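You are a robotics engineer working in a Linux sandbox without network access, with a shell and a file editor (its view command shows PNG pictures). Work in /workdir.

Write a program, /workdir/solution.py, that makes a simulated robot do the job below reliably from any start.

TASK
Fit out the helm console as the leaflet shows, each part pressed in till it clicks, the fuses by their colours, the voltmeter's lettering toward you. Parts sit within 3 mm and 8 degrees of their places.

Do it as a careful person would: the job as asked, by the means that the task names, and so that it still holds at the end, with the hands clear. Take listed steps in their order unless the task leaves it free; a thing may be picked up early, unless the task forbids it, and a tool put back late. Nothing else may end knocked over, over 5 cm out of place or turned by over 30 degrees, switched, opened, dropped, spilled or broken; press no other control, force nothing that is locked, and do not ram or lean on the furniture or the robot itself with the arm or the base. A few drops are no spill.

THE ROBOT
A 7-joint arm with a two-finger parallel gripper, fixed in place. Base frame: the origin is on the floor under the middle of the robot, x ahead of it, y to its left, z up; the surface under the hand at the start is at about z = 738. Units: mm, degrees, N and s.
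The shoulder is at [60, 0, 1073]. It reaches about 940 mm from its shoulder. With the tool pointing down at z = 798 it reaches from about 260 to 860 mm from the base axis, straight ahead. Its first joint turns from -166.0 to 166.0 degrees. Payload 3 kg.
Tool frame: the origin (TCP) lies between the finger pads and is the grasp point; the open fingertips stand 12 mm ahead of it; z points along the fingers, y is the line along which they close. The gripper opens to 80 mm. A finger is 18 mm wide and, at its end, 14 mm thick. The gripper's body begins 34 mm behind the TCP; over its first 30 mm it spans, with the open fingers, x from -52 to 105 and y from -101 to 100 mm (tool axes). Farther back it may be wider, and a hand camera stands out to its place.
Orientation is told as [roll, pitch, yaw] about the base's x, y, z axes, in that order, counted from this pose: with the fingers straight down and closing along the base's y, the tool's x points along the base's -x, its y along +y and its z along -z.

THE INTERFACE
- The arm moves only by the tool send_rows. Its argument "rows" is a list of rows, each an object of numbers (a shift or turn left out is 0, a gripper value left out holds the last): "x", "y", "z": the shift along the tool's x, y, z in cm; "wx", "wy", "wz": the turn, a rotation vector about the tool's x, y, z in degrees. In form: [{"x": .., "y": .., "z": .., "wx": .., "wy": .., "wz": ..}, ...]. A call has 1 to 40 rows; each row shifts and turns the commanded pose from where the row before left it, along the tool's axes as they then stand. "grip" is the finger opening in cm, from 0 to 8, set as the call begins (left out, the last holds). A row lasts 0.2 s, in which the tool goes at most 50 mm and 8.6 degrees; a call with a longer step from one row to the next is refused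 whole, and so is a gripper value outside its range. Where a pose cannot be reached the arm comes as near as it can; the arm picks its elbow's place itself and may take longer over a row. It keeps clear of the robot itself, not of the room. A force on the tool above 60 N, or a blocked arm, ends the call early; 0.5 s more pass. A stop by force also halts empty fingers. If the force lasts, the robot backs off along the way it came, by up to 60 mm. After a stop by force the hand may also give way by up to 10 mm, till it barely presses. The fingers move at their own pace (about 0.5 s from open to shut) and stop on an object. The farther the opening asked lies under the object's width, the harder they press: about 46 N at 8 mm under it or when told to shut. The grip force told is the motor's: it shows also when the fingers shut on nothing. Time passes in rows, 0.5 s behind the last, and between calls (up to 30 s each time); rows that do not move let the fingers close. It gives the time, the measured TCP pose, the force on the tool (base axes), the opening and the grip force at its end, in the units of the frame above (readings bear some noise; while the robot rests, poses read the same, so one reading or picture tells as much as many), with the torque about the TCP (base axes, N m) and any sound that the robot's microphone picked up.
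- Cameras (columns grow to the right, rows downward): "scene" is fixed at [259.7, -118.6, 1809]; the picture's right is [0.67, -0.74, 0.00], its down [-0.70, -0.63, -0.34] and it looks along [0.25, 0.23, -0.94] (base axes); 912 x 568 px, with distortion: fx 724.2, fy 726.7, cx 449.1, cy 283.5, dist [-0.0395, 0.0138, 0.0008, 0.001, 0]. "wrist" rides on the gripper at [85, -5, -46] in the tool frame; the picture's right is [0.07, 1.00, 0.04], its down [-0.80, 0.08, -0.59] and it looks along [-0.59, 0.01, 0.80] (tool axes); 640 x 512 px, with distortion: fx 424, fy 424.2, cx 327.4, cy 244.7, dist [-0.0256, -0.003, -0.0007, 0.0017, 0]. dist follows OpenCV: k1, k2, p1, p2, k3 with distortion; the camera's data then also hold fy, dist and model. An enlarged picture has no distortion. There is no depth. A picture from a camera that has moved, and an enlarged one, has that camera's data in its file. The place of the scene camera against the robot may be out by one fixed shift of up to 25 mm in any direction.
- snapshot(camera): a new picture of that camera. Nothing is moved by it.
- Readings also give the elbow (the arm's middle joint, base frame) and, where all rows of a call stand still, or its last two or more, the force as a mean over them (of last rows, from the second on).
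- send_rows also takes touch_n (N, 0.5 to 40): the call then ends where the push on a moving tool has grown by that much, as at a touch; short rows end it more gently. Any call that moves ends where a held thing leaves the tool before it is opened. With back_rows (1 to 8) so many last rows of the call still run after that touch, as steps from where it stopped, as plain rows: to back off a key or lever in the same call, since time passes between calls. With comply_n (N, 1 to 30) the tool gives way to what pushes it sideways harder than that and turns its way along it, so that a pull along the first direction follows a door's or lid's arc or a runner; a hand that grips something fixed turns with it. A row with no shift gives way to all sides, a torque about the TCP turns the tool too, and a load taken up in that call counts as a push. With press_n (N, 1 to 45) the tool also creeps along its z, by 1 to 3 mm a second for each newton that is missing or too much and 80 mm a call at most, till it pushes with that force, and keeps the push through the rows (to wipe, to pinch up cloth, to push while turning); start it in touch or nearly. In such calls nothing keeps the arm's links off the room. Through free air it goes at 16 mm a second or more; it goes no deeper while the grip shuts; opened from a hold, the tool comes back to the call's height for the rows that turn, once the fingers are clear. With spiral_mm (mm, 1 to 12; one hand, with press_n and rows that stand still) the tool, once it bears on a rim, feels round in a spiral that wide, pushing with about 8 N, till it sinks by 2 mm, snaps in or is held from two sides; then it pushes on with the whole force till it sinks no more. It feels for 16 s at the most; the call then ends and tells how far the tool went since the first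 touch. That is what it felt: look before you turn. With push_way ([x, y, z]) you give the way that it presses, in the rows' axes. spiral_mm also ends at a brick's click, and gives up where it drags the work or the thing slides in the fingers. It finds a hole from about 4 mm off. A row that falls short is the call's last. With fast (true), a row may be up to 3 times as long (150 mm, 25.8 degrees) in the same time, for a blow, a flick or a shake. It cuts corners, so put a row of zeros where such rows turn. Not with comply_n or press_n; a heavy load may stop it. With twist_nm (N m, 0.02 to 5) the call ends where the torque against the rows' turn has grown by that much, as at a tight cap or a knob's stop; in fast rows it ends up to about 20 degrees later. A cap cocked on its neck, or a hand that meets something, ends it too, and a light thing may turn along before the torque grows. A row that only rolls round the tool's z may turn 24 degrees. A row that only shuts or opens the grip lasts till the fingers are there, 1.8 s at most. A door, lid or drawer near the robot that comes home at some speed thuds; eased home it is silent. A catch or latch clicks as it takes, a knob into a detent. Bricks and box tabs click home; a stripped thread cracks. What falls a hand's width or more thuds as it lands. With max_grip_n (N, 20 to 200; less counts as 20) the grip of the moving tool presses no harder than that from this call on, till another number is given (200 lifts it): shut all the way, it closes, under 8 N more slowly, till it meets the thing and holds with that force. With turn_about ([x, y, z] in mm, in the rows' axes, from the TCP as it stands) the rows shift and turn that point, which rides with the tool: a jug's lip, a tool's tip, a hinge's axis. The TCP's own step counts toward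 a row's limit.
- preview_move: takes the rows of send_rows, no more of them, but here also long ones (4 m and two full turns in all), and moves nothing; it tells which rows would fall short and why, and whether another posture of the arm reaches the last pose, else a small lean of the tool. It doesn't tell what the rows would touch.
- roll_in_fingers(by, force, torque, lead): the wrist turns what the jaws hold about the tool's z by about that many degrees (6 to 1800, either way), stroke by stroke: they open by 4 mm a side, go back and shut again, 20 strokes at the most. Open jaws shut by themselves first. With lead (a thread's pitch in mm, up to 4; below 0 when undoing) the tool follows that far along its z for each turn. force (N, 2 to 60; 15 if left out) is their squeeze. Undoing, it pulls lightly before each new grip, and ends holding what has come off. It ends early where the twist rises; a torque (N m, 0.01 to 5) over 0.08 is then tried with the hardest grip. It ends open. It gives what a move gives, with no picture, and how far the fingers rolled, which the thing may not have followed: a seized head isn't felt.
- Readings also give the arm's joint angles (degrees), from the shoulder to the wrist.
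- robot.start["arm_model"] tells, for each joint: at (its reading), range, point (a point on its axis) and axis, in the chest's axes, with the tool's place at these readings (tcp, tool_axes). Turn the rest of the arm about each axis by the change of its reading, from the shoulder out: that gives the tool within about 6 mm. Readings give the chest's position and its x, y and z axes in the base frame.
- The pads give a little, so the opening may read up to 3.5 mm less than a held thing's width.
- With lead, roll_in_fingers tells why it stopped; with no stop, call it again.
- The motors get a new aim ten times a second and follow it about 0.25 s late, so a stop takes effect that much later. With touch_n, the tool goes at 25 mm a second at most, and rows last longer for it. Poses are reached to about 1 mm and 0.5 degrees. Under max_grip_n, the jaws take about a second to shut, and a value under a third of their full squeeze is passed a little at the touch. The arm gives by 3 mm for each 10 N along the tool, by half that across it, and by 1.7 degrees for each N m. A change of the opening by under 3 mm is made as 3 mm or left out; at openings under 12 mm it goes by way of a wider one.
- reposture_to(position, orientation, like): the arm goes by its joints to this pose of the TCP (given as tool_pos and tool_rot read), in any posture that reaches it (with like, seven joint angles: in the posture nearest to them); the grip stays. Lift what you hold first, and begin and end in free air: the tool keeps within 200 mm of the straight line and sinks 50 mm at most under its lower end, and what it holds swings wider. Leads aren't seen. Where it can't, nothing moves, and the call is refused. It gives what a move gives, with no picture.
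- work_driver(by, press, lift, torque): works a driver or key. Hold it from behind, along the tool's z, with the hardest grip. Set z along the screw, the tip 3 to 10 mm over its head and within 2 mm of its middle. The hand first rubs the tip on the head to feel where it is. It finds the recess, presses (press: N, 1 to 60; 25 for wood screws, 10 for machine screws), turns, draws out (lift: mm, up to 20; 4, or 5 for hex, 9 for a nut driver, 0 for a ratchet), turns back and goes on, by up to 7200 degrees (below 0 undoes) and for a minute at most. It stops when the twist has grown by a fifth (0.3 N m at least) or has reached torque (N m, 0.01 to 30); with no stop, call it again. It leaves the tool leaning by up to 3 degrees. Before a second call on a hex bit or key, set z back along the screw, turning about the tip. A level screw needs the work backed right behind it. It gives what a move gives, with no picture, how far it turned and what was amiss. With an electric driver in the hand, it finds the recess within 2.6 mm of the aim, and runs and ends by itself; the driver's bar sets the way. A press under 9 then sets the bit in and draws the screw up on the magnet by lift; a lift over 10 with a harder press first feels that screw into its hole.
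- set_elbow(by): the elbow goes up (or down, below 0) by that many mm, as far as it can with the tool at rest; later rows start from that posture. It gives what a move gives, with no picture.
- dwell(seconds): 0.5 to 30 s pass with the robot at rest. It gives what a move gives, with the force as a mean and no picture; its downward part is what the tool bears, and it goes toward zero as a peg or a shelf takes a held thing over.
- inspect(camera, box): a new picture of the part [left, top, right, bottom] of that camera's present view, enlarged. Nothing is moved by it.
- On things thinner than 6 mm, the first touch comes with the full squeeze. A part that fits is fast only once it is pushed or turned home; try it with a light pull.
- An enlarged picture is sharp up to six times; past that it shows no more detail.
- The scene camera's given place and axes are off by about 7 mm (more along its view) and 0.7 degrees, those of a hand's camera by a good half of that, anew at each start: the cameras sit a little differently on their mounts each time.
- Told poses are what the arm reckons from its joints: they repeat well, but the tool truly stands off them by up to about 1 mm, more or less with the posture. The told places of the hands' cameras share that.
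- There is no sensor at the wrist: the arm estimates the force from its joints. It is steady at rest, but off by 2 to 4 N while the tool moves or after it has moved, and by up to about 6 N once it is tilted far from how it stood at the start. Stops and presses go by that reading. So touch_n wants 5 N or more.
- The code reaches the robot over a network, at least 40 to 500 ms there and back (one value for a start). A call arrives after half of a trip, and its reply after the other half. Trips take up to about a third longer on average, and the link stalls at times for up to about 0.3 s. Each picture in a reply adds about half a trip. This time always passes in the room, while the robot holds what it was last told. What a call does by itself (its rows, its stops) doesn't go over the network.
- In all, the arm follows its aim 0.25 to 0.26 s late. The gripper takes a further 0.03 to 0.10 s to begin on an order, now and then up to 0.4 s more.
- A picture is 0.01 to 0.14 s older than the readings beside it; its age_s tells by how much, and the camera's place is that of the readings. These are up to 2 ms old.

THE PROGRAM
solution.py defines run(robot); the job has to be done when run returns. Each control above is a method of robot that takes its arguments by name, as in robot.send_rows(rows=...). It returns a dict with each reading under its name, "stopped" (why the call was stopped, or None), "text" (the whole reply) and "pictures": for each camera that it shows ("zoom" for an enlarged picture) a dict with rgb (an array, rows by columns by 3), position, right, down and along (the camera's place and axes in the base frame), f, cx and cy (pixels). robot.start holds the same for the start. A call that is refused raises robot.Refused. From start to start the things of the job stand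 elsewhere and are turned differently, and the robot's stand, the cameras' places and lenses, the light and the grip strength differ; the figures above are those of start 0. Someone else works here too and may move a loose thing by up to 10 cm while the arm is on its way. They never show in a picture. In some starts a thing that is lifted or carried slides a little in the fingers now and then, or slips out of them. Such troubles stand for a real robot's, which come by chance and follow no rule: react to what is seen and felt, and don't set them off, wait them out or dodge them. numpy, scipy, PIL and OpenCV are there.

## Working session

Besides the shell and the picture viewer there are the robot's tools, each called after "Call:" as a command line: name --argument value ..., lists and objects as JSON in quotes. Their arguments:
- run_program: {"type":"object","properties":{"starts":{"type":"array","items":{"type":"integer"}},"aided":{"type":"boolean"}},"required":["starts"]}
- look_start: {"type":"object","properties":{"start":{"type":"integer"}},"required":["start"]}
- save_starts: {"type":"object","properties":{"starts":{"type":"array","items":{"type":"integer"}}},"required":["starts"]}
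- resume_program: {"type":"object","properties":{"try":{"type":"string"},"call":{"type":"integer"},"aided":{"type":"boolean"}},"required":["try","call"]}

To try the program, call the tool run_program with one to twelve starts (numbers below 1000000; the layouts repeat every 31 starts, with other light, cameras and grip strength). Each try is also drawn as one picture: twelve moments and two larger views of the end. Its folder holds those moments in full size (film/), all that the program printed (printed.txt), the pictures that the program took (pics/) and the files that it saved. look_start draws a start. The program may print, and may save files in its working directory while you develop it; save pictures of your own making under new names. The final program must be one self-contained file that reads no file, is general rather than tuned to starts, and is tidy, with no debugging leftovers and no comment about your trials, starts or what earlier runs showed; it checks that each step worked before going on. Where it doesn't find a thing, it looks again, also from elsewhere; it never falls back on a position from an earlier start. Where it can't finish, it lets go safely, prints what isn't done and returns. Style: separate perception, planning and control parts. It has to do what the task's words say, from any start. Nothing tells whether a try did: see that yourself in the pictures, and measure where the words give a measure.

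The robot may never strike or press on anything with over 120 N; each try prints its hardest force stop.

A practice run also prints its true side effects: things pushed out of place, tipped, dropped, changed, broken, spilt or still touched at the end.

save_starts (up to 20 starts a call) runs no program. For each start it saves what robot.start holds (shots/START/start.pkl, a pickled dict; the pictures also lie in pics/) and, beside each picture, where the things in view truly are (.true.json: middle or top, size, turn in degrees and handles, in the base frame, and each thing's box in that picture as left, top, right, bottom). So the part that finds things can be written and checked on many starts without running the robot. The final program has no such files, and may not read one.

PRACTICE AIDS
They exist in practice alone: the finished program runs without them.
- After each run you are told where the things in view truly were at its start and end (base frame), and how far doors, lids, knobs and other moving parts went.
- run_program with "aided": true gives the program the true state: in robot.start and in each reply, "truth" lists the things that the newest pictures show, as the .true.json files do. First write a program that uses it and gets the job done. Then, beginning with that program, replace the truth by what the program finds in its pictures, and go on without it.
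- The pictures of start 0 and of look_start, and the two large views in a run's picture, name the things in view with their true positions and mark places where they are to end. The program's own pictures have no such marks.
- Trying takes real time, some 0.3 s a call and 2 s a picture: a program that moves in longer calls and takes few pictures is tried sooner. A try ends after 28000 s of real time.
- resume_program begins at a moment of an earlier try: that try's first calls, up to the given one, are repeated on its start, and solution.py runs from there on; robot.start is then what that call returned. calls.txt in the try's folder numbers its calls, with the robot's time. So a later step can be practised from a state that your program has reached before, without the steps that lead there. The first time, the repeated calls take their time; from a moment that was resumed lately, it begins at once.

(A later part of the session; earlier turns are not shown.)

```bash
cd /workdir && cat src/e_planning.py src/f_grasps.py
```

```text
from d_things import *  # BUILD-DROP


# ======================================================================================
# Planning: the robot's body, what is in its way, and its postures
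# ======================================================================================

TOOL_DOWN = pose_of(np.diag([-1.0, 1.0, -1.0]))
FINGERTIP, FULL_GAP = 12.0, 80.0
PAD = np.array([(-9, -6), (9, -6), (9, FINGERTIP), (-9, FINGERTIP)])     # its corners' x and z


def skin(front, back, spacing):
    """Points on the front and the sides of a body between two rectangles."""
    sizes = [np.linalg.norm(d) for d in (back[1] - back[0], back[3] - back[0], back[0] - front[0])]
    u, v, w = np.meshgrid(*(np.linspace(0, 1, int(s / spacing) + 2) for s in sizes))
    outer = (u % 1 == 0) | (v % 1 == 0) | (w == 0)
    u, v, w = u[outer, None], v[outer, None], w[outer, None]
    ends = [r[0] + u * (r[1] - r[0]) + v * (r[3] - r[0]) for r in (front, back)]
    return ends[0] + w * (ends[1] - ends[0])


def finger_ends(gap):
    return [(rectangle(18, 14, FINGERTIP, (0, side * (gap / 2 + 7))),
             rectangle(21, 26, -34, (0, side * (gap / 2 + 13)))) for side in (-1, 1)]


@functools.lru_cache(maxsize=None)
def finger_points(gap):
    return np.vstack([skin(*ends, 5) for ends in finger_ends(gap)])


def finger_shape(gap):
    """The fingers as they hide things from the hand's camera."""
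    fingers = [np.vstack(ends) for ends in finger_ends(gap)]
    return Shape([f + 1.2 * np.sign(f - f.mean(0)) for f in fingers])


HAND_POINTS = np.vstack([
    skin(rectangle(39, 196, -34), rectangle(63, 206, -92), 11),
    skin(rectangle(21, 36, -44.5, (-41.5, 0)), rectangle(21, 36, -81, (-41.5, 0)), 9),
    apply(shift(84.3, 0, -55.3) @ turn(Y, -34),
          skin(rectangle(25, 25, 0), rectangle(25, 25, -25), 7))])


class Obstacles:
    """Boxes above a table."""

    def __init__(self, table_z, boxes):
        self.table_z = table_z
        self.backs = np.array([inverse(pose) for pose, _ in boxes]).reshape(-1, 4, 4)
        self.halves = np.array([half for _, half in boxes]).reshape(-1, 3)

    def _distances(self, points, which):
        backs = self.backs[which]
        local = points @ backs[:, :3, :3].transpose(0, 2, 1) + backs[:, None, :3, 3]
        beyond = np.abs(local) - self.halves[which, None]
        return np.linalg.norm(np.maximum(beyond, 0), axis=2) + np.minimum(beyond.max(2), 0)

    def gap(self, points, radii=0.0, cap=30.0):
        """The least distance of points or balls from the boxes, up to cap."""
        middle = points.mean(0, keepdims=True)
        span = np.max(np.linalg.norm(points - middle, axis=1) + radii)
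        near = self._distances(middle, slice(None))[:, 0] < span + cap
        return (self._distances(points, near) - radii).min(initial=cap)

    def hand_gap(self, tool, opening):
        """The hand's distance from the boxes; only the fingers may touch the table."""
        body, fingers = apply(tool, HAND_POINTS), apply(tool, finger_points(round(opening)))
        if min(body[:, 2].min() - 1, fingers[:, 2].min() + 0.5) < self.table_z:
            return -1.0
        return min(self.gap(fingers), self.gap(body))

    @classmethod
    def of(cls, bench, without=None, also=()):
        """All that stands on the bench and around it."""
        fixed = [(bench.shape, bench.console), (bench.feet, bench.console)]
        things = [(t.shape, t.pose) for t in (*bench.loose, *bench.fitted, *also) if t is not without]
        return cls(bench.table_z, bench.room.boxes + [
            box_around(solid, pose) for shape, pose in fixed + things for solid in shape.solids])


class ArmModel:
    """The arm's kinematics, and balls that cover its links."""

    def __init__(self, start):
        model = start['arm_model']
        chest = pose_of(np.array(start['chest axes']).T, start['chest position'])
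        self.zero = np.array(model['at'])
        self.low, self.high = np.array(model['range']).T
        self.points = apply(chest, model['point'])
        self.axes = unit(model['axis']) @ chest[:3, :3].T
        self.tool = reading_pose(start)
        self.shoulder = self.points[0]
        self.crosses = np.cross(np.eye(3), self.axes[:, None])
        (_, shoulder, upper, elbow, wrist, _, flange), axes = self.points, self.axes
        balls = [(2, shoulder + k * (upper - shoulder), 70) for k in (0.6, 1.0)]
        balls += [(2, elbow + k * axes[3], 68) for k in (-55, 55)]
        balls += [(3, wrist - k * axes[4], 64) for k in (384, 310, 235)]
        balls += [(4, wrist - back * axes[4] + out * axes[5], radius) for back, out, radius
                  in ((190, 45, 55), (130, 80, 42), (65, 85, 44), (0, 75, 57), (0, 0, 57))]
        balls += [(5, flange - k * axes[6], 53) for k in (75, 110, 145)]
        balls += [(6, apply(self.tool, at), radius) for at, radius
                  in (((0, 0, -135), 47), ((-43, -43, -122), 28), ((0, 85, -110), 22))]
        self.links, self.centres, self.radii = (np.array(column) for column in zip(*balls))

    def frames(self, joints):
        """The links' motions since the start, for rows of joint angles: (rows, 7, 4, 4)."""
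        a = np.radians(np.atleast_2d(joints) - self.zero)[..., None, None]
        frames = np.tile(np.eye(4), a.shape)
        frames[..., :3, :3] += (np.sin(a) * self.crosses
                                + (1 - np.cos(a)) * (self.crosses @ self.crosses))
        frames[..., :3, 3] = self.points - (frames[..., :3, :3] @ self.points[..., None])[..., 0]
        for k in range(1, 7):
            frames[:, k] = frames[:, k - 1] @ frames[:, k]
        return frames

    def tool_poses(self, joints):
        return self.frames(joints)[:, 6] @ self.tool

    def balls(self, joints):
        frames = self.frames(joints)[:, self.links]
        return (frames[..., :3, :3] @ self.centres[..., None])[..., 0] + frames[..., :3, 3]

    def solve(self, tool, seeds):
        """Joint angles near each seed that give a tool pose; only valid rows are returned."""
        joints = np.array(seeds, float, ndmin=2)
        ease = np.array([1, 1, 0.05, 1, 1, 1, 4])
        for _ in range(30):
            frames = self.frames(joints)
            now = frames[:, 6] @ self.tool
            spin = Rotation.from_matrix(tool[:3, :3] @ now[:, :3, :3].transpose(0, 2, 1))
            error = np.hstack([(tool[:3, 3] - now[:, :3, 3]) / 300, spin.as_rotvec()])
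            reached = np.linalg.norm(error, axis=1) < 1e-3
            if reached.all():
                break
            axes = (frames[..., :3, :3] @ self.axes[..., None])[..., 0]
            points = (frames[..., :3, :3] @ self.points[..., None])[..., 0] + frames[..., :3, 3]
            effect = np.dstack([np.cross(axes, now[:, None, :3, 3] - points) / 300, axes])
            eased = effect * ease[:, None]
            step = np.degrees(eased @ np.linalg.solve(
                effect.transpose(0, 2, 1) @ eased + 1e-3 * np.eye(6), error[..., None]))[..., 0]
            joints += step / np.maximum(1, np.abs(step[:, :6]).max(1, keepdims=True) / 20)
            joints[:, 3] = np.maximum(joints[:, 3], 33)         # short of the stretched elbow
        joints = (joints - self.low + 10) % 360 + self.low - 10
        return joints[reached & np.all((joints > self.low + 4) & (joints < self.high - 4), axis=1)]

    def strain(self, joints):
        """How awkward postures are: near their limits, stretched or twisted."""
        joints = np.atleast_2d(joints)
        room = np.minimum(joints - self.low, self.high - joints)
        return (np.sum(np.maximum(0, 1 - room / 18) ** 2, axis=1) * 3
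                + np.maximum(0, (60 - joints[:, 3]) / 18) ** 2
                + (joints[:, 2] / 50) ** 2 + (joints[:, 4] / 110) ** 4)

    def postures(self, tool):
        """The elbow-up postures for a tool pose, easiest first."""
        bearing = heading(apply(tool, (0, 0, -200)) - self.shoulder)
        joints = self.solve(tool, [(bearing - 0.8 * swivel, 30, swivel, 105, roll, 45, -45)
                                   for swivel in (0, -25, 25, -50, 50) for roll in (-40, 40)])
        joints = joints[(joints[:, 1] > -35) & (np.abs(joints[:, 2]) < 70)
                        & (np.abs(joints[:, 4]) < 140)]
        return joints[np.argsort(self.strain(joints))]


def reading_pose(reading):
    spin = Rotation.from_euler('xyz', reading['tool_rot'], degrees=True).as_matrix()
    return pose_of(spin, reading['tool_pos']) @ TOOL_DOWN


class Motion:
    """Finds postures and routes that keep the arm off the obstacles."""

    ARM_MARGIN = 10

    def __init__(self, model, obstacles):
        self.model, self.obstacles = model, obstacles

    def arm_is_clear(self, joints):
        centres, radii = self.model.balls(joints)[0], self.model.radii
        forearm = self.model.links > 3
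        from_column = np.linalg.norm((centres - self.model.shoulder)[:, :2], axis=1) - radii
        return (self.obstacles.gap(centres, radii) > self.ARM_MARGIN
                and np.min(centres[:, 2] - radii) > self.obstacles.table_z + self.ARM_MARGIN
                and from_column[forearm].min() > 130)

    def follow(self, joints, tool):
        """The posture that a short straight move to a tool pose leads to, or None."""
        found = self.model.solve(tool, joints)
        if len(found) and np.abs(found[0] - joints).max() < 50 and self.arm_is_clear(found[0]):
            return found[0]
        return None

    def posture(self, tool, offset=(0, 0, 0)):
        """A clear posture at an offset from a tool pose, from which the arm can go on to it.

        Gives the posture and its strain, or None.
        """
        for joints in self.model.postures(tool):
            if self.arm_is_clear(joints):
                above = self.follow(joints, shift(offset) @ tool)
                if above is not None:
                    return above, self.model.strain([joints, above]).max()
        return None

    def leg_is_clear(self, start, end, opening, load):
        steps = np.linspace(start, end, int(np.abs(end - start).max() / 2.5) + 3)
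        hand = np.vstack([HAND_POINTS[::3], finger_points(round(opening))[::5], load])
        gaps = []
        for joints, tool in zip(steps, self.model.tool_poses(steps)):
            points = apply(tool, hand)
            arm = self.obstacles.gap(self.model.balls(joints)[0], self.model.radii)
            gaps.append(min(self.obstacles.gap(points), arm + 8,
                            points[:, 2].min() - self.obstacles.table_z))
        return min(gaps) >= min(16, gaps[0] - 0.5, gaps[-1] - 0.5)

    def route(self, start, goal, opening, load=np.zeros((0, 3))):
        """Postures to pass through on the way to the goal, or None; load is in tool axes."""
        def raised(joints, height):
            tool = self.model.tool_poses(joints)[0]
            outward = (tool[:3, 3] - self.model.shoulder) * (1, 1, 0)
            back = unit(outward) * height * np.clip((np.linalg.norm(outward) - 500) / 400, 0, 0.7)
            for offset in (height * Z - back, height * Z):
                found = self.follow(joints, shift(offset) @ tool)
                if found is not None and self.leg_is_clear(joints, found, opening, load):
                    return found
            return joints

        ups, downs = [start], [goal]
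        for _ in range(8):
            middle = (ups[-1] + downs[-1]) / 2
            folded = np.array([middle[0], 0, 0, 110, 0, 70, middle[6]])
            for via in [[]] + [[folded]] * (len(ups) > 3):
                stops = [ups[-1], *via, downs[-1]]
                if all(self.leg_is_clear(a, b, opening, load) for a, b in zip(stops, stops[1:])):
                    return self.shortened(ups + via + downs[::-1], opening, load)
            ups.append(raised(ups[-1], 45))
            downs.append(raised(downs[-1], 45))
        return None

    def shortened(self, stops, opening, load):
        route, at = [], 0
        while at < len(stops) - 1:
            at = next(k for k in range(len(stops) - 1, at, -1) if k == at + 1
                      or self.leg_is_clear(stops[at], stops[k], opening, load))
            route.append(stops[at])
        return route

    def viewpoints(self, camera, target, distance, lean=Z, spin=0.0):
        """Postures from which the hand's camera faces a target, best first.

        The camera is wanted in the direction lean from the target, and turned by spin from the
        arm's own plane.
        """
        bearing = heading(target - self.model.shoulder)
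        options = []
        for tilt, side, yaw in itertools.product((0, 10, 20, 30, 42), (0, -50, 50), (0, -35, 35)):
            way = apply(turn(apply(turn(Z, bearing + side), Y), -tilt), unit(lean))
            right = unit(np.cross(way, apply(turn(Z, bearing + spin + yaw), X)))
            eye = pose_of(np.column_stack([right, np.cross(right, way), -way]),
                          target + distance * way)
            if tilt or not side:
                options.append((tilt + abs(side) / 12 + abs(yaw) / 4, eye @ inverse(camera)))
        for _, tool in sorted(options, key=lambda option: option[0]):
            found = self.obstacles.hand_gap(tool, FULL_GAP) > 20 and self.posture(tool)
            if found and found[1] < 2:
                yield found[0]
from e_planning import *  # BUILD-DROP


# ======================================================================================
# Planning: grasps, and carrying a part to its seat or to a better place
# ======================================================================================

LEANS = (0, 10, 20, 28, 34, 40, 45, 49, 52, 55, 58)
PICK_HOVER, PLACE_HOVER = 65, 60


@dataclass(eq=False)
class Grasp:
    tool: np.ndarray        # the tool's pose in the part's frame
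    width: float
    cost: float
    on_table: bool          # the part is so thin that the fingertips have to feel for the table


@dataclass(eq=False)
class Stop:
    """One end of a carry: the part's pose there, and the posture from which the hand goes in."""
    pose: np.ndarray
    posture: np.ndarray
    opening: float
    cost: float
    proud: float = 0.0      # how far above that pose the hand has to let go


@dataclass(eq=False)
class Carry:
    thing: Thing
    grasp: Grasp
    pick: Stop
    place: Stop
    to_seat: bool


def way_out(tool):
    """The direction from which the hand comes to a part: between the vertical and its own axis."""
    return unit(Z - tool[:3, 2])


def lean_cost(lean):
    return abs(lean) / 50 + (lean / 55) ** 2


def held_face(kind, axis, solid):
    """The points of what the fingers hold, its width, and how low and high they may reach."""
    shape = kind.shape
    if solid is None:
        foot = shape.points[shape.points[:, 2] < shape.low[2] + 0.1]
        return foot * (1, 1, 0) + shape.middle * Z, np.ptp(shape.points[:, 2]), -np.inf, np.inf
    face = shape.solids[solid]
    width, level = np.ptp(face[:, axis]), face[:, 2].mean()
    wider = [s[:, 2] for s in shape.solids if np.ptp(s[:, axis]) > width + 2]
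    return (face, width, max((z.max() + 1 for z in wider if z.mean() < level), default=-np.inf),
            min((z.min() - 1 for z in wider if z.mean() > level), default=np.inf))


def grasps(kind, up, height, to_fit):
    """The ways to take a part whose origin lies at a height above its support, best first.

    up: the vertical in the part's frame; to_fit: whether its lower end has to stay free.
    """
    thin = np.ptp(kind.shape.points @ up) < 8
    spins = range(0, 180, 15) if not kind.spins and abs(up[2]) > 0.9 else [0]
    found = []
    for rank, (axis, solid) in enumerate(kind.holds):
        face, width, floor, ceiling = held_face(kind, axis, solid)
        if abs(up[axis]) > 0.2 or (to_fit and solid is None):
            continue
        floor = max(floor, kind.finger_floor) if to_fit else floor
        middle, closing = (face.min(0) + face.max(0)) / 2, np.eye(3)[axis]
        pads = np.array([(x, 0, z) for x in (-9, 9) for z in (-12, FINGERTIP)])
        for side, lean in itertools.product((1, -1), {*LEANS, *np.negative(LEANS)}):
            along = apply(turn(closing, lean), unit(closing * up[axis] - up))
            axes = np.column_stack([np.cross(side * closing, along), side * closing, along])
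            lowest = min(np.min(finger_points(round(width) + 8) @ axes.T @ up) - (0 if thin else 2),
                         np.min(HAND_POINTS @ axes.T @ up) - (1.1 if thin else 3.5))
            levels = pads @ axes[2]
            limits = [(up, -height - lowest), (Z, floor - levels.min()), (-Z, levels.max() - ceiling)]
            for aside in (0, -6, 6) if abs(lean) <= 20 and not to_fit else (0,):
                place = middle - 3 * along + aside * axes[:, 0]
                for normal, least in limits * 3:
                    slide = normal - closing * normal[axis]
                    place = place + slide * max(0, least - normal @ place) / max(slide @ slide, 0.1)
                outline = cv2.convexHull(((face - place) @ axes[:, ::2]).astype(np.float32))
                area = cv2.intersectConvexConvex(outline, PAD.astype(np.float32))[0]
                share = area / min(cv2.contourArea(outline), 200)
                if share > 0.25 and all(normal @ place > least - 0.1 for normal, least in limits):
                    cost = (lean_cost(lean) + 2 * max(0, 0.8 - share) + 0.1 * rank + abs(aside) / 8
                            + (solid is None) * (2 if thin else 0.5))
                    found += [Grasp(turn(Z, spin) @ pose_of(axes, place), width, cost, thin)
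                              for spin in spins]
    return sorted(found, key=lambda grasp: grasp.cost)


class CarryPlanner:
    """Plans the next carry of one part: to its seat if it can be, else to a better place."""

    def __init__(self, model, bench, thing, seat, also=()):
        self.bench, self.thing, self.seat, self.kind = bench, thing, seat, thing.kind
        self.obstacles = Obstacles.of(bench, thing, also)
        self.motion = Motion(model, self.obstacles)
        self.seated = {}

    def grasps_at(self, pose, to_fit, holder=None):
        support = apply(holder.pose, holder.shape.points)[:, 2].max() if holder else self.bench.table_z
        return grasps(self.kind, pose[2, :3], pose[2, 3] - support, to_fit)

    def on_table(self, pose, grasp):
        """The stop for taking the part from a pose on the table, or leaving it there; or None."""
        tool = pose @ grasp.tool
        for spare in (12, 7):
            opening, gap = grasp.width + spare, np.inf
            for back in np.linspace(0, PICK_HOVER, 6):
                gap = min(gap, self.obstacles.hand_gap(shift(back * way_out(tool)) @ tool, opening))
                if gap < 1.5:
                    break
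            if gap > 5 or (gap > 1.5 and spare == 7):
                found = self.motion.posture(tool, PICK_HOVER * way_out(tool))
                return found and Stop(pose, found[0], opening, found[1] + max(0, 10 - gap) / 4)
        return None

    def at_seat(self, grasp):
        """The stop for fitting the part in a grasp, or None."""
        if grasp not in self.seated:
            stops, opening = [], grasp.width + 6
            for twin in self.kind.twins():
                pose = self.bench.console @ shift(self.seat.place) @ twin
                for proud in np.linspace(0, 0.6 * self.kind.entry, 9):
                    tool = shift(0, 0, proud) @ pose @ grasp.tool
                    if all(self.obstacles.hand_gap(shift(0, 0, up) @ tool, opening) > margin
                           for up, margin in ((0, 0.6 if grasp.on_table else 1), (12, 2))):
                        found = self.motion.posture(tool, (PLACE_HOVER - proud) * Z)
                        if found:
                            cost = (found[1] + 0.5 * (proud > 0) + 2 * proud / self.kind.entry
                                    + lean_cost(angle_between(tool[:3, 2], -Z)))
                            stops.append(Stop(pose, found[0], opening, cost, proud))
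                        break
            self.seated[grasp] = min(stops, key=lambda stop: stop.cost, default=None)
        return self.seated[grasp]

    def straight_to_seat(self, pose, options, limit):
        """The best carry from a pose to the seat with one of some grasps, if under a cost."""
        best = None
        for grasp in options:
            pick = grasp.cost < limit and self.on_table(pose, grasp)
            place = pick and grasp.cost + pick.cost < limit and self.at_seat(grasp)
            if place and grasp.cost + pick.cost + place.cost < limit:
                best = Carry(self.thing, grasp, pick, place, True)
                limit = grasp.cost + pick.cost + place.cost - 0.25
        return best

    def free_spots(self):
        """Places on the table with room around them, within easy reach, best first."""
        room, spots = self.bench.room, []
        for x, y in itertools.product(*(np.arange(a + 60, b - 60, 25)
                                        for a, b in zip(room.low, room.high))):
            spot = apply(self.bench.table, (x, y, 0))
            space = self.obstacles.gap(spot[None] + 2 * Z, cap=140) - self.kind.shape.radius
            reach = np.linalg.norm((spot - self.motion.model.shoulder)[:2])
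            if space > 15 and 330 < reach < 680:
                detour = np.linalg.norm(spot - self.thing.middle)
                spots.append((0.2 * abs(reach - 480) + 0.06 * detour - space, spot))
        chosen = []
        for _, spot in sorted(spots, key=lambda s: s[0]):
            if all(np.linalg.norm(spot - other) > 60 for other in chosen):
                chosen.append(spot)
        return chosen[:10]

    def picks(self):
        """The grasps in which the part can be lifted from where it lies, with their stops."""
        options = self.grasps_at(self.thing.pose, False, self.thing.holder)
        return ((grasp, stop) for grasp in options if (stop := self.on_table(self.thing.pose, grasp)))

    def to_better_place(self):
        """A carry that leaves the part where, and lying how, it is easier to fit."""
        kind, picks, options = self.kind, list(self.picks()), []
        open_table = Obstacles(0, [])
        for rest in kind.rests if kind.stands else kind.rests[1:]:
            onward = grasps(kind, rest[2, :3], rest[2, 3], True)
            onward = list(itertools.islice(filter(self.at_seat, onward), 6))
            toll = min((g.cost + self.at_seat(g).cost for g in onward), default=20)
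            for twin, (grasp, pick) in itertools.product((0, 180)[:kind.spins or 2], picks):
                lying = rest @ turn(Z, twin)
                tool = lying @ grasp.tool
                if abs(tool[2, 1]) < 0.2 and open_table.hand_gap(tool, grasp.width + 8) > 0:
                    cost = grasp.cost + pick.cost + toll + lean_cost(angle_between(tool[:3, 2], -Z))
                    options.append((cost, grasp, pick, lying, onward, toll))
        spots = self.free_spots()
        for slack in (1, 4):
            for _, grasp, pick, lying, onward, toll in sorted(options, key=lambda o: o[0])[:12]:
                for spot, yaw in itertools.product(spots, range(0, 360, 20)):
                    pose = shift(spot) @ turn(Z, yaw) @ lying
                    place = self.on_table(pose, grasp)
                    if place and place.cost < slack and (
                            not onward or self.straight_to_seat(pose, onward, toll + slack)):
                        return Carry(self.thing, grasp, pick, place, False)
        return None

    def plan(self):
        options = self.grasps_at(self.thing.pose, True, self.thing.holder)
        direct = self.straight_to_seat(self.thing.pose, options, np.inf)
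        if direct and direct.pick.cost < 2.5:
            return direct
        staged = self.to_better_place()
        return staged if staged and not (direct and direct.pick.cost < staged.pick.cost + 1) else direct
```

```bash
cd /workdir && cat src/g_arm.py src/h_job.py dev/trace.py dev/build.py
```

```text
from e_planning import *  # BUILD-DROP


# ======================================================================================
# Control: the arm and its camera
# ======================================================================================

class Setback(Exception):
    """A step did not work; the job looks again and tries anew."""


class Arm:
    """The robot's controls, in terms of poses."""

    def __init__(self, robot):
        self.robot = robot
        self.model = ArmModel(robot.start)
        self.clicks = 0
        self.held, self.held_gap = None, 0.0        # the held part's pose is in tool axes
        self._read(robot.start)
        self.lens = View(robot.start['pictures']['wrist'])
        self.told_camera = inverse(self.pose) @ self.lens.told
        self.mount = np.eye(4)

    def _read(self, reply):
        self.reply, self.pose = reply, reading_pose(reply)
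        self.joints, self.gap = np.array(reply['joint angles']), reply['finger_gap']
        self.force = np.array(reply['force'])
        self.clicks += 'click' in reply['text'].lower()
        return reply

    def _rows(self, target, stride):
        six = difference(self.pose, target)
        distance, angle = apart(self.pose, target)
        count = int(np.clip(np.ceil(max(distance / stride, angle / 6)), 1, 38))
        spin = self.pose[:3, :3].T @ six[3:] / count
        steps = [nudged(self.pose, six * k / count)[:3, :3].T @ six[:3] / count / 10
                 for k in range(count)]
        return [dict(zip(('x', 'y', 'z', 'wx', 'wy', 'wz'), map(float, (*step, *spin))))
                for step in steps]

    def move(self, target, stride=20, **options):
        """Moves the tool straight to a pose; tells whether something stopped it."""
        reply = self._read(self.robot.send_rows(rows=self._rows(target, stride), **options))
        return bool(reply['stopped'])

    def settle(self, target, tolerance=0.35):
        """Takes out what the joints' friction has left of a move."""
        for _ in range(5):
            six = difference(self.pose, target)
            if np.linalg.norm(six[:2]) < tolerance and abs(six[2]) < 2 * tolerance:
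                break
            self.move(nudged(self.pose, 0.6 * six))

    def rise(self, height, stride=20):
        return self.move(shift(0, 0, height) @ self.pose, stride)

    def grip(self, gap, force=200):
        self._read(self.robot.send_rows(rows=[{'z': 0}] * 2, max_grip_n=force,
                                        grip=float(np.clip(gap, 0, FULL_GAP)) / 10))

    def push(self, force, lowest):
        """Pushes down till something clicks, the force is reached or the tool is at a height."""
        clicks = self.clicks
        for _ in range(14):
            if self.clicks > clicks or self.force[2] > force - 3 or self.pose[2, 3] < lowest:
                break
            if self.rise(-np.clip((force - self.force[2]) / 8, 0.5, 3), 1.5):
                break

    def hold(self, thing):
        self.held, self.held_gap = thing, self.gap

    def holds(self):
        return self.held is not None and self.gap > max(0.7, self.held_gap - 2.5)

    def release(self, gap):
        self.held = None
        self.grip(gap)

    def load(self):
        """Points of the held part, in tool axes."""
        if not self.held:
            return np.zeros((0, 3))
        low, high = self.held.shape.low, self.held.shape.high
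        return apply(self.held.pose, skin(*(rectangle(*(high - low)[:2], z) for z in (low[2], high[2])), 15))

    def swing(self, goal):
        """Goes to a posture by the joints, in pieces that stay near a straight line."""
        poses = self.model.tool_poses(np.linspace(self.joints, goal, 9))
        path = poses[:, :3, 3]
        bulge = np.linalg.norm(path - np.linspace(path[0], path[-1], 9), axis=1).max()
        if bulge > 120 or path[:, 2].min() < min(path[0, 2], path[-1, 2]) - 30:
            self.swing((self.joints + goal) / 2)
            self.swing(goal)
        elif np.abs(goal - self.joints).max() > 0.3:
            angles = Rotation.from_matrix((poses[-1] @ TOOL_DOWN)[:3, :3]).as_euler('xyz', True)
            reply = self._read(self.robot.reposture_to(
                position=path[-1].tolist(), orientation=angles.tolist(), like=goal.tolist()))
            if reply['stopped']:
                raise Setback(f"the arm stopped on its way: {reply['stopped']}")

    @property
    def camera(self):
        """The hand camera's pose in tool axes."""
        return self.told_camera @ self.mount

    def look(self, at=None, radius=0, past_load=True):
        """A picture from the hand's camera: the whole, or enlarged about a point."""
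        fingers = [(finger_shape(self.gap), self.pose)]
        if self.held and past_load:
            fingers.append((Shape([self.load() + 2 * unit(self.load() - self.held.middle)]), self.pose))
        if at is None:
            picture = self.robot.snapshot(camera='wrist')['pictures']['wrist']
            return View(picture, self.mount, fingers)
        self.lens.pose, size = self.pose @ self.camera, self.lens.size
        half = size / 2 * np.clip(2 * radius * self.lens.pixels_per_mm(at) / size[1], 1 / 6, 1)
        middle = np.clip(self.lens.project(at), half, size - half)
        box = np.hstack([middle - half, middle + half]).round().tolist()
        picture = self.robot.inspect(camera='wrist', box=box)['pictures']['zoom']
        return View(picture, self.mount, fingers)
from g_arm import *  # BUILD-DROP
from f_grasps import *  # BUILD-DROP


# ======================================================================================
# Control: looking over the bench
# ======================================================================================

class Scout:
    """Carries the camera about, to measure the console and the room and to find the parts."""

    def __init__(self, arm):
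        self.arm, self.bench, self.first_guess = arm, None, None

    def motion(self):
        return Motion(self.arm.model, Obstacles.of(self.bench) if self.bench else self.first_guess)

    def travel(self, posture):
        """Goes to a posture by a clear route; tells whether there was one."""
        route = self.motion().route(self.arm.joints, posture, self.arm.gap, self.arm.load())
        for stop in route or ():
            self.arm.swing(stop)
        return route is not None

    def look(self, eye, target, spin=0.0):
        """A picture of a target from as near a wanted place as the arm gets, or None."""
        postures = self.motion().viewpoints(self.arm.camera, target, np.linalg.norm(eye - target),
                                            eye - target, spin)
        return self.arm.look() if any(map(self.travel, itertools.islice(postures, 4))) else None

    def stand_back(self, bearing, table_z):
        """Holds the hand high and near the robot, with the camera facing a bearing."""
        tool = (shift(self.arm.model.shoulder[:2], table_z + 430) @ turn(Z, bearing)
                @ shift(400, 0, 0) @ turn(Y, 12) @ TOOL_DOWN)
        for posture in self.arm.model.postures(tool)[:1]:
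            self.arm.swing(posture)

    def seek_console(self):
        scene, shoulder = View(self.arm.robot.start['pictures']['scene']), self.arm.model.shoulder
        aim = heading(scene.on_level(scene.centre, ROUGH_TABLE_Z) - shoulder)
        self.stand_back(heading(self.arm.pose[:3, 3] - shoulder), ROUGH_TABLE_Z)
        for side in (0, 20, -20, 45):
            self.stand_back(aim + side, ROUGH_TABLE_Z)
            found = find_console(self.arm.look(), ROUGH_TABLE_Z)
            if found:
                return found
        raise Setback('the console was not found')

    def measure_bench(self):
        """Finds the console, calibrates the camera on it and measures the room."""
        console, scale = self.seek_console()
        self.first_guess = Obstacles(console[2, 3] - PANEL[2], [
            box_around(CONSOLE.points * scale, console),
            box_around(block(700, 300, -PANEL[2], 220, (0, 340)), console)])

        def pictures(*wanted):
            views = [self.look(apply(console, eye), apply(console, target), spin)
                     for eye, target, spin in wanted]
            return [view for view in views if view]

        views = pictures(((0, -40, 400), (0, 0, 0), 0), ((-40, -40, 330), (0, 0, 0), -80),
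                         ((-70, -70, 190), (-20, 0, 0), -35), ((70, -70, 190), (20, 0, 0), 35),
                         ((40, -40, 330), (0, 0, 0), 80))
        console, scale, self.arm.mount, agreement = calibrate(views, console, scale, self.arm.mount,
                                                              (8, 6, 4, 3, 2, 1, 1))
        if agreement < 0.5:
            raise Setback('the console could not be measured')
        views += pictures(((60, -120, 420), (380, 0, -40), 0), ((0, -120, 400), (0, 260, 20), 0),
                          ((-60, -120, 420), (-420, 0, -40), 0))
        self.bench = Bench(console, scale, views)

    def scan(self, point, height=400, aside=(0, 0)):
        """Looks down on a point of the table and takes note of what lies there."""
        target = np.array([*point[:2], self.bench.table_z])
        view = self.look(target + (*aside, height), target)
        if view:
            self.bench.update(view, self.arm.look)

    def survey(self, enough=lambda: False, height=400, aside=(0, 0)):
        """Scans the table patch by patch, till enough has been found."""
        room, spacing = self.bench.room, 0.7 * height
        low, high = room.low + spacing / 2, room.high - (spacing / 2, 270)
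        xs, ys = (np.linspace(a, b, round((b - a) / spacing) + 1) for a, b in zip(low, high))
        for column, x in enumerate(xs):
            for y in ys[::-1 if column % 2 else 1]:
                if not enough():
                    self.scan(apply(self.bench.table, (x, y, 0)), height, aside)


# ======================================================================================
# Control: taking, carrying and pressing in one part
# ======================================================================================

class Fitter:
    """Carries out the planner's carries, checking each step by eye and by feel."""

    def __init__(self, arm, scout):
        self.arm, self.scout, self.bench = arm, scout, scout.bench

    def go(self, posture):
        if not self.scout.travel(posture):
            raise Setback('no clear way was found')

    def take(self, carry, seat):
        arm, bench, thing, grasp = self.arm, self.bench, carry.thing, carry.grasp
        arm.grip(carry.pick.opening)
        self.go(carry.pick.posture)
        bench.update(arm.look(), arm.look)
        if thing not in bench.loose or not bench.confirm(thing, arm.look):
            raise Setback('the part is not where it was seen')
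        stop = CarryPlanner(arm.model, bench, thing, seat).on_table(thing.pose, grasp)
        if not stop:
            raise Setback('there is no room for the hand')
        arm.grip(stop.opening)
        tool, pose = thing.pose @ grasp.tool, thing.pose
        arm.move(shift(28 * way_out(tool)) @ tool)
        arm.settle(shift(28 * way_out(tool)) @ tool, 0.7)
        near = shift(0, 0, 3 * grasp.on_table) @ tool
        if arm.move(near, 5, touch_n=7) and apart(arm.pose, near)[0] > 2.5:
            arm.move(shift(PICK_HOVER * way_out(tool)) @ tool)
            raise Setback('the fingers met something')
        arm.settle(near, 0.5)
        if grasp.on_table:
            arm.move(shift(0, 0, -10) @ arm.pose, 1, touch_n=6)
            pose = shift(0, 0, arm.pose[2, 3] - tool[2, 3]) @ pose
        arm.grip(0)
        if not -4 < arm.gap - grasp.width < 1.5:
            arm.grip(stop.opening)
            arm.move(shift(PICK_HOVER * way_out(tool)) @ tool)
            raise Setback('the grasp missed')
        error = difference(np.eye(4), inverse(arm.pose) @ pose @ grasp.tool) * (1, 0, 1, 0, 1, 0)
        bench.loose.remove(thing)
        arm.hold(replace(thing, pose=twist(error) @ inverse(grasp.tool), holder=None))
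        arm.rise(10, 5)
        arm.move(shift(PICK_HOVER * way_out(tool)) @ tool)

    def check_hold(self):
        """Sees how the part lies in the fingers now."""
        arm, held = self.arm, self.arm.held
        if not arm.holds():
            raise Setback('the part slipped out of the fingers')
        view = arm.look(apply(arm.pose, held.middle), held.shape.radius + 3, past_load=False)
        pose, agreement = fit_in_hand(view, held.shape, arm.pose @ held.pose, arm.pose)
        if agreement > 0.4:
            held.pose = inverse(arm.pose) @ pose

    def set_down(self, carry):
        arm, bench, held, pose = self.arm, self.bench, self.arm.held, carry.place.pose
        self.go(carry.place.posture)
        bench.update(arm.look(), arm.look)
        self.check_hold()
        tool = pose @ inverse(held.pose)
        arm.move(shift(0, 0, 10) @ tool)
        arm.move(shift(0, 0, -6) @ tool, 1.5, touch_n=6)
        bench.add(replace(held, pose=pose))
        arm.release(carry.place.opening)
        arm.move(shift(PICK_HOVER * way_out(tool)) @ arm.pose)

    def sight_console(self):
        """The console's pose as the camera sees it from here, which cancels the arm's error."""
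        view, bench = self.arm.look(), self.bench
        view.blockers += [(thing.shape, thing.pose) for thing in bench.fitted]
        pose, agreement = fit_pose(view, bench.shape, bench.console, (1, 1, 0.7, 0.1, 0.1, 0.2),
                                   (2.5, 1.5, 1, 0.7), count=1500, pivot=self.arm.pose[:3, 3])
        return pose if agreement > 0.4 else bench.console

    def insert(self, carry, seat):
        """Sets the held part into its seat; tells whether it clicked."""
        arm, bench, held, kind = self.arm, self.bench, self.arm.held, seat.kind
        self.go(carry.place.posture)
        home = self.sight_console() @ inverse(bench.console) @ carry.place.pose
        self.check_hold()
        tool, clicks = home @ inverse(held.pose), arm.clicks
        arm.move(shift(0, 0, kind.entry + 3) @ tool)
        arm.settle(shift(0, 0, kind.entry + 3) @ tool)
        arm.move(shift(0, 0, tool[2, 3] + carry.place.proud - 1.5 - arm.pose[2, 3]) @ arm.pose, 1.5,
                 touch_n=8)
        if not carry.place.proud:
            arm.push(45, tool[2, 3] - 2)
        bench.fitted.append(replace(held, pose=carry.place.pose))
        arm.release(carry.place.opening)
        arm.move(shift(PICK_HOVER * way_out(tool)) @ arm.pose)
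        arm.look(home[:3, 3], kind.shape.radius + 12)
        return arm.clicks > clicks

    def press(self, thing):
        """Presses on a part with the shut fingertips; tells whether it clicked."""
        arm, clicks = self.arm, self.arm.clicks
        obstacles = Obstacles.of(self.bench, thing)
        motion, top = Motion(arm.model, obstacles), thing.pose @ shift(0, 0, thing.shape.high[2])
        tools = [top @ turn(Z, yaw) @ TOOL_DOWN for yaw in (0, 90, 180, 270)]
        options = [(found[1] + np.abs(found[0] - arm.joints).max() / 200, found[0], tool)
                   for tool in tools if obstacles.hand_gap(tool, 0) > 2
                   and (found := motion.posture(tool, PLACE_HOVER * Z))]
        _, posture, tool = min(options, key=lambda option: option[0])
        arm.grip(0)
        self.go(posture)
        arm.look(thing.middle, thing.shape.radius + 12)
        arm.move(shift(0, 0, thing.kind.entry + 3) @ tool)
        arm.move(shift(0, 0, -2) @ tool, 2, touch_n=6)
        arm.push(52, tool[2, 3] - 3)
        arm.move(shift(0, 0, PLACE_HOVER) @ tool)
        arm.look(thing.middle, thing.shape.radius + 12)
        return arm.clicks > clicks


def run(robot):
    arm = Arm(robot)
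    scout = Scout(arm)
    scout.measure_bench()
    scout.survey()
    bench, fitter = scout.bench, Fitter(arm, scout)
    for step in bench.steps:
        for seat in step:
            for _ in range(3):
                carries = (CarryPlanner(arm.model, bench, t, seat).plan() for t in bench.parts_for(seat))
                carry = next(filter(None, carries), None)
                if not carry:
                    print('no plan', seat)
                    break
                try:
                    fitter.take(carry, seat)
                    if carry.to_seat:
                        if not fitter.insert(carry, seat):
                            fitter.press(bench.fitted[-1])
                        break
                    fitter.set_down(carry)
                except Setback as setback:
                    print(seat, setback)
                    arm.release(60)
                    scout.scan(carry.thing.middle)
import time as _time, pickle as _pickle
np.set_printoptions(suppress=True, precision=1, linewidth=170)
_LOG = open('log.txt', 'w')
_STATE = {'pic': 0, 'call': 0}
def log(*a):
    print(f"[{_STATE['call']}]", *a, file=_LOG, flush=True)
class _Robot:
    def __init__(self, robot):
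        self._r, self.start, self.Refused = robot, robot.start, robot.Refused
    def __getattr__(self, name):
        def call(**k):
            r = getattr(self._r, name)(**k)
            _STATE['call'] += 1
            if 'tool_pos' in r:
                extra = {a: b for a, b in r.items() if a not in self.start and a != 'truth' and 'mean' not in a}
                log('   ', name[:4], {a: b for a, b in k.items() if a in ('touch_n', 'press_n', 'spiral_mm', 'grip')} or '', np.array(r['tool_pos']), 'F', np.array(r['force']), 'gap', r['finger_gap'], r['stopped'] or '', extra or '')
            return r
        return call
def _wrap(owner, name, after=None, before=None):
    f = owner[name] if isinstance(owner, dict) else getattr(owner, name)
    def g(*a, **k):
        if before: before(*a, **k)
        t = _time.process_time()
        r = f(*a, **k)
        _STATE['dt'] = round(_time.process_time() - t, 1)
        if after: after(r, *a, **k)
        return r
    owner.__setitem__(name, g) if isinstance(owner, dict) else setattr(owner, name, g)
def _overlay(view, shape, poses, tag):
    im = view.rgb.copy()
    for pose, col in zip(poses, ((255, 0, 255), (0, 255, 0))):
        p = apply(pose, shape.edge_points(*shape.seen_edges(apply(inverse(pose), view.eye), 1500 if shape.radius > 100 else 400))[0])
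        for u in view.project(p[view.shows(p)]): cv2.circle(im, (u * 8).round().astype(int), 9, col, -1, cv2.LINE_AA, 3)
    cv2.putText(im, f"{_STATE['call']} {tag}", (5, 28), 0, 1, (255, 255, 0), 2)
    cv2.imwrite(f"dbg_{_STATE['call']:04d}_{tag.split()[0]}.jpg", im[..., ::-1])
def _lean(T): return round(angle_between(T[:3, 2], -Z))
def _plan(r, p):
    log('PLAN', p.seat, apply(inverse(p.bench.console), p.thing.middle), 'up', p.thing.pose[2, :3], r and (r.to_seat, 'w', round(r.grasp.width), 'lean', _lean(r.pick.pose @ r.grasp.tool), _lean(r.place.pose @ r.grasp.tool), 'cost', np.array([r.grasp.cost, r.pick.cost, r.place.cost]), 'proud', round(float(r.place.proud), 1)), _STATE['dt'], 's')
_wrap(CarryPlanner, 'plan', _plan)
def _inhand(r, view, shape, pose, tool):
    log('INHAND', difference(np.eye(4), inverse(tool) @ r[0] @ inverse(pose) @ tool), 'origin', r[0][:3, 3] - pose[:3, 3], round(r[1], 2)); _overlay(view, shape, (pose, r[0]), 'hand %.2f' % r[1])
_wrap(globals(), 'fit_in_hand', _inhand)
_wrap(Fitter, 'sight_console', lambda r, f: log('CONSOLE', apply(r @ inverse(f.bench.console), f.arm.pose[:3, 3]) - f.arm.pose[:3, 3]))
_wrap(Bench, 'confirm', lambda r, b, t, e: log('CONFIRM', t.kind.name, r, difference(_STATE['p'], t.pose)), lambda b, t, e: _STATE.update(p=t.pose))
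_wrap(Bench, 'add', lambda r, b, t: log('ADD', t.colour, t.kind and t.kind.name, apply(inverse(b.console), t.middle), round(t.score, 2), t.shape.high * 2 if not t.kind else t.pose[2, :3]))
for _n in ('take', 'set_down', 'insert', 'press'):
    _wrap(Fitter, _n, lambda r, *a, n=_n: log('END', n, r), lambda *a, n=_n: log('BEGIN', n))
_wrap(Scout, 'survey', lambda r, s, *a, **k: _pickle.dump((s.bench.console, s.bench.scale, s.arm.mount, s.arm.told_camera, s.bench.room.boxes, s.bench.room.low, s.bench.room.high,
      [(t.kind and t.kind.name, t.shape.solids, t.pose, t.colour, t.score, bool(t.holder)) for t in s.bench.loose]), open(f"bench{_STATE['call']:04d}.pkl", 'wb')))
_wrap(Setback, '__init__', lambda r, s, *a: log('SETBACK', *a))
_run = run
def run(robot):
    _run(_Robot(robot))
    log('cpu', _time.process_time())
import sys,glob,re
def build(files,out='/workdir/solution.py'):
    t=''
    for f in files:
        s=''.join(l for l in open(f) if 'BUILD-DROP' not in l)
        t+=('\n\n' if t else '')+s.strip('\n')+'\n'
    open(out,'w').write(t)
if __name__=='__main__':
    build([f for k in sys.argv[1] for f in glob.glob(f'/workdir/src/{k}_*.py')]+sys.argv[2:])
```

```bash
cd /workdir && ls runs/011_start0 runs/011_start0/pics | tail -50; cat runs/011_start0/log.txt | cut -c1-260
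```

```text
059_wrist.json
059_wrist.png
060_zoom.json
060_zoom.png
061_zoom.json
061_zoom.png
062_zoom.json
062_zoom.png
063_zoom.json
063_zoom.png
066_wrist.json
066_wrist.png
067_zoom.json
067_zoom.png
068_zoom.json
068_zoom.png
069_zoom.json
069_zoom.png
071_wrist.json
071_wrist.png
073_zoom.json
073_zoom.png
074_zoom.json
074_zoom.png
075_zoom.json
075_zoom.png
078_wrist.json
078_wrist.png
079_zoom.json
079_zoom.png
080_zoom.json
080_zoom.png
084_wrist.json
084_wrist.png
085_zoom.json
085_zoom.png
099_wrist.json
099_wrist.png
100_zoom.json
100_zoom.png
110_wrist.json
110_wrist.png
111_zoom.json
111_zoom.png
123_wrist.json
123_wrist.png
124_zoom.json
124_zoom.png
136_zoom.json
136_zoom.png
[1]     repo  [ 292.4  325.9 1168.4] F [-0.1 -2.  -0.8] gap 80.2  
[2]     repo  [ 444.6  109.9 1168.1] F [ 0.  -0.2 -1.4] gap 80.2  
[4]     repo  [ 542.1  133.  1093. ] F [-0.3  0.6 -0.9] gap 80.2  
[6]     repo  [ 519.5  114.6 1026.9] F [1.  0.2 0.2] gap 80.2  
[8]     repo  [528.1 160.9 903.9] F [-0.3 -2.5 -1.5] gap 80.2  
[10]     repo  [520.5 102.1 904. ] F [ 1.5 -0.3  0.3] gap 80.2  
[12]     repo  [ 501.7  133.7 1024.8] F [-1.6  0.3 -0.1] gap 80.2  
[14]     repo  [ 479.4    2.1 1137.9] F [-1.4 -0.9 -0.7] gap 80.2  
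[16]     repo  [ 510.6  133.1 1137.7] F [ 2.9 -1.3  0. ] gap 80.2  
[18]     repo  [ 457.3  256.  1147.3] F [-0.6 -0.5  0.2] gap 80.2  
[20]     repo  [ 361.4  584.8 1040.8] F [ 0.2 -2.3 -0.1] gap 80.2  
[22] ADD black relay [-304.2 -132.3  -24.8] 1.38 [-1.  0.  0.]
[23] ADD black boot [-352.5  -26.8  -28.5] 1.88 [ 0. -0.  1.]
[24] ADD black rocker [-362.2   69.6  -27.2] 1.54 [ 1.  -0.   0.1]
[25] ADD black rocker [-400.  -133.4  -27.1] 1.7 [1.  0.  0.1]
[26] ADD black relay [-430.3  -49.   -24.9] 1.81 [-1. -0. -0.]
[27] ADD None None [-477.3   22.6  -15.6] 0.0 [64.9 40.5 90. ]
[28] ADD None None [-481.3  109.3  -15.6] 0.0 [35.2 57.9 90. ]
[29] ADD None None [-541.2   -8.7  -15.6] 0.0 [95.9 22.5 90. ]
[30] ADD None None [-585.6  -34.5  -15.6] 0.0 [95.7 23.1 90. ]
[31] ADD clear cover [-625.4  129.4   25.5] 1.4 [-1.  0. -0.]
[32]     repo  [ 610.9  551.8 1021. ] F [ 0.7 -0.1  0.2] gap 80.2  
[34] ADD red switch grip [-284.2  180.4  -22.8] 1.89 [-0.  0.  1.]
[35] ADD None None [-482.6   17.2  -15.6] 0.0 [58.8 40.8 90. ]
[36] ADD None None [-493.1  110.2  -15.6] 0.0 [54.8 50.  90. ]
[37]     repo  [ 634.7  338.1 1040.9] F [ 0.4 -1.  -1.5] gap 80.2  
[39] ADD black rocker [-230.3  -18.3  -27.1] 1.6 [ 1.  -0.   0.1]
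[40] ADD black outlet [-263.9  118.1  -19.1] 1.72 [0. 0. 1.]
[41]     repo  [ 434.7  386.5 1045.7] F [-0.9  1.2  0.7] gap 80.2  
[43] ADD red boot [   6.9 -189.9  -28.3] 1.82 [ 0. -0.  1.]
[44] ADD red rocker [  13.7 -130.1  -26.9] 1.53 [ 1.  -0.   0.1]
[45] ADD black voltmeter [-211.8 -146.3  -24. ] 1.91 [-0.  0.  1.]
[46] ADD black relay [-305.1 -130.2  -24.8] 1.58 [-1. -0. -0.]
[47]     repo  [ 461.    78.2 1045.7] F [-0.2  0.5 -1. ] gap 80.2  
[49] ADD white fuse card [242.3 -27.6 -16.9] 1.41 [-0. -1. -0.]
[50] ADD clear cover [ 181.1 -150.4  -24.5] 1.53 [-0.  0.  1.]
[51] ADD green fuse [164.6 -39.5 -35.6] 1.63 [-1. -0.  0.]
[52] ADD blue fuse [176.8  93.5 -35.6] 1.47 [-1.  0.  0.]
[53]     repo  [ 694.3   83.7 1048.8] F [ 0.7 -0.6  0.2] gap 80.2  
[55] ADD red fuse [289.9  85.1 -35.6] 1.66 [-1. -0.  0.]
[56] ADD red fuse [184.5  46.1 -35.6] 1.82 [-1. -0.  0.]
[57] ADD blue fuse [175.5  93.4 -35.6] 1.78 [-1.  0.  0.]
[58]     repo  [ 707.8 -174.2 1046.5] F [-0.8 -0.3 -0.2] gap 80.2  
[60] CONFIRM fuse card True [ 1.7 -2.9 -0.  -0.   0.   0.1]
[61] ADD None None [295.6 -37.  -15.2] 0.0 [ 17.  171.9  90. ]
[62] ADD yellow fuse [341.7 162.5 -35.6] 1.85 [-1. -0.  0.]
[63]     repo  [ 474.7 -212.3 1046.3] F [0.8 0.1 0.2] gap 80.2  
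[65] CONFIRM fuse card True [ 0.2 -0.7  0.   0.  -0.  -0. ]
[66] ADD white fuse card [298.3 -22.4 -16.9] 1.81 [ 0. -1.  0.]
[66] PLAN green fuse [164.6 -39.5 -35.6] up [-1. -0.  0.] (False, 'w', 18, 'lean', 3, 3, 'cost', array([2.2, 0.1, 0. ]), 'proud', 0.0) 2.3 s
[66] BEGIN take
[67]     send {'grip': 2.978282981195707} [ 475.1 -212.2 1046.3] F [0.8 0.1 0.3] gap 30.4  {"joints allow a turn about the tool's z of": [140.0, -190.0]}
[68]     repo  [505.6 -40.5 815. ] F [ 0.3 -0.3  0.7] gap 30.4  
[70] CONFIRM fuse True [-0.6  0.3 -0.   0.   0.  -0.2]
[71]     send {'grip': 2.978282981195707} [505.9 -40.6 815.3] F [ 0.3 -0.2  0.6] gap 30.4  {"joints allow a turn about the tool's z of": [270.0, -150.0]}
[72]     send  [506.5 -40.3 778.9] F [-0.9 -1.1 -1.1] gap 30.4  {"joints allow a turn about the tool's z of": [280.0, -150.0]}
[73]     send {'touch_n': 7} [506.5 -40.7 752.5] F [-0.5  0.  -0.7] gap 30.4  {"joints allow a turn about the tool's z of": [280.0, -150.0]}
[74]     send  [507.4 -40.1 753.6] F [-0.5 -0.5 -0.7] gap 30.4  {"joints allow a turn about the tool's z of": [280.0, -150.0]}
[75]     send {'touch_n': 6} [507.4 -39.9 751.5] F [-0.8 -0.6  1.9] gap 30.4 stopped in row 5: the force on the tool changed by as much as was asked; the commanded pose now lies on the row's line, as far along as the tool got {"joints allow a turn about the to
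[76]     send {'grip': 0.0} [507.2 -39.6 751.3] F [-0.3 -1.1 -1.3] gap 16.7  {"joints allow a turn about the tool's z of": [280.0, -150.0]}
[77]     send  [507.1 -39.6 761.1] F [-0.3 -1.4 -1.4] gap 16.7  {"joints allow a turn about the tool's z of": [280.0, -150.0]}
[78]     send  [504.9 -41.1 815.9] F [ 0.2 -0.8 -1.1] gap 16.7  {"joints allow a turn about the tool's z of": [270.0, -150.0]}
[78] END take None
[78] BEGIN set_down
[79]     repo  [325.9 395.  860.8] F [ 0.6 -2.   0.3] gap 16.7  
[80]     repo  [325.6 394.8 815.6] F [ 0.6 -0.3 -0.9] gap 16.7  
[82] INHAND [-0.   0.3  0.6 -0.2 -0.1 -0.1] origin [-0.  -0.3 -0.6] 0.92
[83]     send  [325.7 396.6 760.3] F [ 0.3 -0.5  1.4] gap 16.7  {"joints allow a turn about the tool's z of": [300.0, -120.0]}
[84]     send {'touch_n': 6} [325.6 396.7 751.2] F [ 0.5 -0.9  0.3] gap 16.7 stopped in row 10: the force on the tool changed by as much as was asked; the commanded pose now lies on the row's line, as far along as the tool got {"joints allow a turn about the t
[84] ADD green fuse [-281.  -200.   -35.7] 1.63 [-1.  0.  0.]
[85]     send {'grip': 2.978282981195707} [325.5 396.8 751.5] F [-0.1 -0.1  0.8] gap 29.6  {"joints allow a turn about the tool's z of": [300.0, -120.0]}
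[86]     send  [326.4 394.1 815.7] F [ 0.8  0.8 -1.3] gap 29.6  {"joints allow a turn about the tool's z of": [300.0, -120.0]}
[86] END set_down None
[86] PLAN green fuse [-281.  -200.   -35.7] up [-1.  0.  0.] (True, 'w', 17, 'lean', 52, 35, 'cost', array([3. , 0.9, 2.6]), 'proud', 2.8) 0.2 s
[86] BEGIN take
[87]     send {'grip': 2.949906125112797} [326.5 394.2 815.7] F [ 0.7  0.9 -0.9] gap 29.6  {"joints allow a turn about the tool's z of": [300.0, -120.0]}
[88]     repo  [318.1 434.3 855.6] F [-2.2  0.5 -2.2] gap 29.6  
[89]     repo  [319.5 434.6 810. ] F [-1.5 -1.4 -1.5] gap 29.6  
[91] CONFIRM fuse True [-0.3  0.2 -0.   0.   0.   1.2]
[92]     send {'grip': 2.949906125112797} [319.4 434.6 810.4] F [-1.5 -1.3 -1.3] gap 29.6  {"joints allow a turn about the tool's z of": [190.0, -210.0]}
[93]     send  [320.7 418.7 776.6] F [-1.   0.6 -1.3] gap 29.6  {"joints allow a turn about the tool's z of": [180.0, -210.0]}
[94]     send {'touch_n': 7} [323.5 407.2 756.3] F [-1.4 -1.4 -2.1] gap 29.6  {"joints allow a turn about the tool's z of": [180.0, -210.0]}
[95]     send  [323.7 407.1 754.9] F [-1.5 -1.5 -2. ] gap 29.6  {"joints allow a turn about the tool's z of": [180.0, -210.0]}
[96]     send {'touch_n': 6} [323.6 407.  752.3] F [-1.7 -1.6 -1. ] gap 29.6 stopped in row 6: the force on the tool changed by as much as was asked; the commanded pose now lies on the row's line, as far along as the tool got {"joints allow a turn about the to
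[97]     send {'grip': 0.0} [323.6 407.  752.3] F [-1.4 -1.5 -1.7] gap 16.7  {"joints allow a turn about the tool's z of": [180.0, -210.0]}
[98]     send  [323.5 406.3 762.3] F [-1.9 -1.4 -2.6] gap 16.7  {"joints allow a turn about the tool's z of": [180.0, -210.0]}
[99]     send  [317.6 435.1 810.1] F [-0.5 -1.5 -2.3] gap 16.7  {"joints allow a turn about the tool's z of": [190.0, -210.0]}
[99] END take None
[99] BEGIN insert
[100]     repo  [598.4 119.9 859.9] F [ 1.5  0.  -0.4] gap 16.7  
[101] CONSOLE [-0.5  0.7 -0. ]
[102] INHAND [ 0.2  0.4  0.8 -0.6  0.3  0.3] origin [-0.5  0.2 -0.8] 0.89
[103]     send  [597.9 121.4 809.6] F [ 2.  -1.3  0.6] gap 16.7  {"joints allow a turn about the tool's z of": [260.0, -150.0]}
[104]     send  [597.5 121.4 809.3] F [ 1.7 -1.   0. ] gap 16.7  {"joints allow a turn about the tool's z of": [260.0, -150.0]}
[105]     send  [597.6 121.4 809.3] F [ 1.8 -1.   0.1] gap 16.7  {"joints allow a turn about the tool's z of": [260.0, -150.0]}
[106]     send  [598.5 120.7 810.6] F [ 1.6 -0.7  0. ] gap 16.7  {"joints allow a turn about the tool's z of": [260.0, -150.0]}
[107]     send  [598.5 120.7 809.2] F [ 1.7 -0.7 -0.2] gap 16.7  {"joints allow a turn about the tool's z of": [260.0, -150.0]}
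[108]     send  [598.4 120.5 810.2] F [ 1.9 -0.4 -0.2] gap 16.7  {"joints allow a turn about the tool's z of": [260.0, -150.0]}
[109]     send {'touch_n': 8} [598.7 120.6 805.7] F [ 1.9  0.  -0.5] gap 16.7 stopped in row 6: the force on the tool changed by as much as was asked; the commanded pose now lies on the row's line, as far along as the tool got {"joints allow a turn about the t
[110]     send {'grip': 2.349906125112797} [598.7 120.6 805.8] F [ 1.6  0.  -0.3] gap 23.9  {"joints allow a turn about the tool's z of": [260.0, -150.0]}
[111]     send  [598.5 100.3 868.2] F [ 1.7  0.1 -1. ] gap 23.9  {"joints allow a turn about the tool's z of": [250.0, -80.0]}
[112] END insert False
[112] BEGIN press
```

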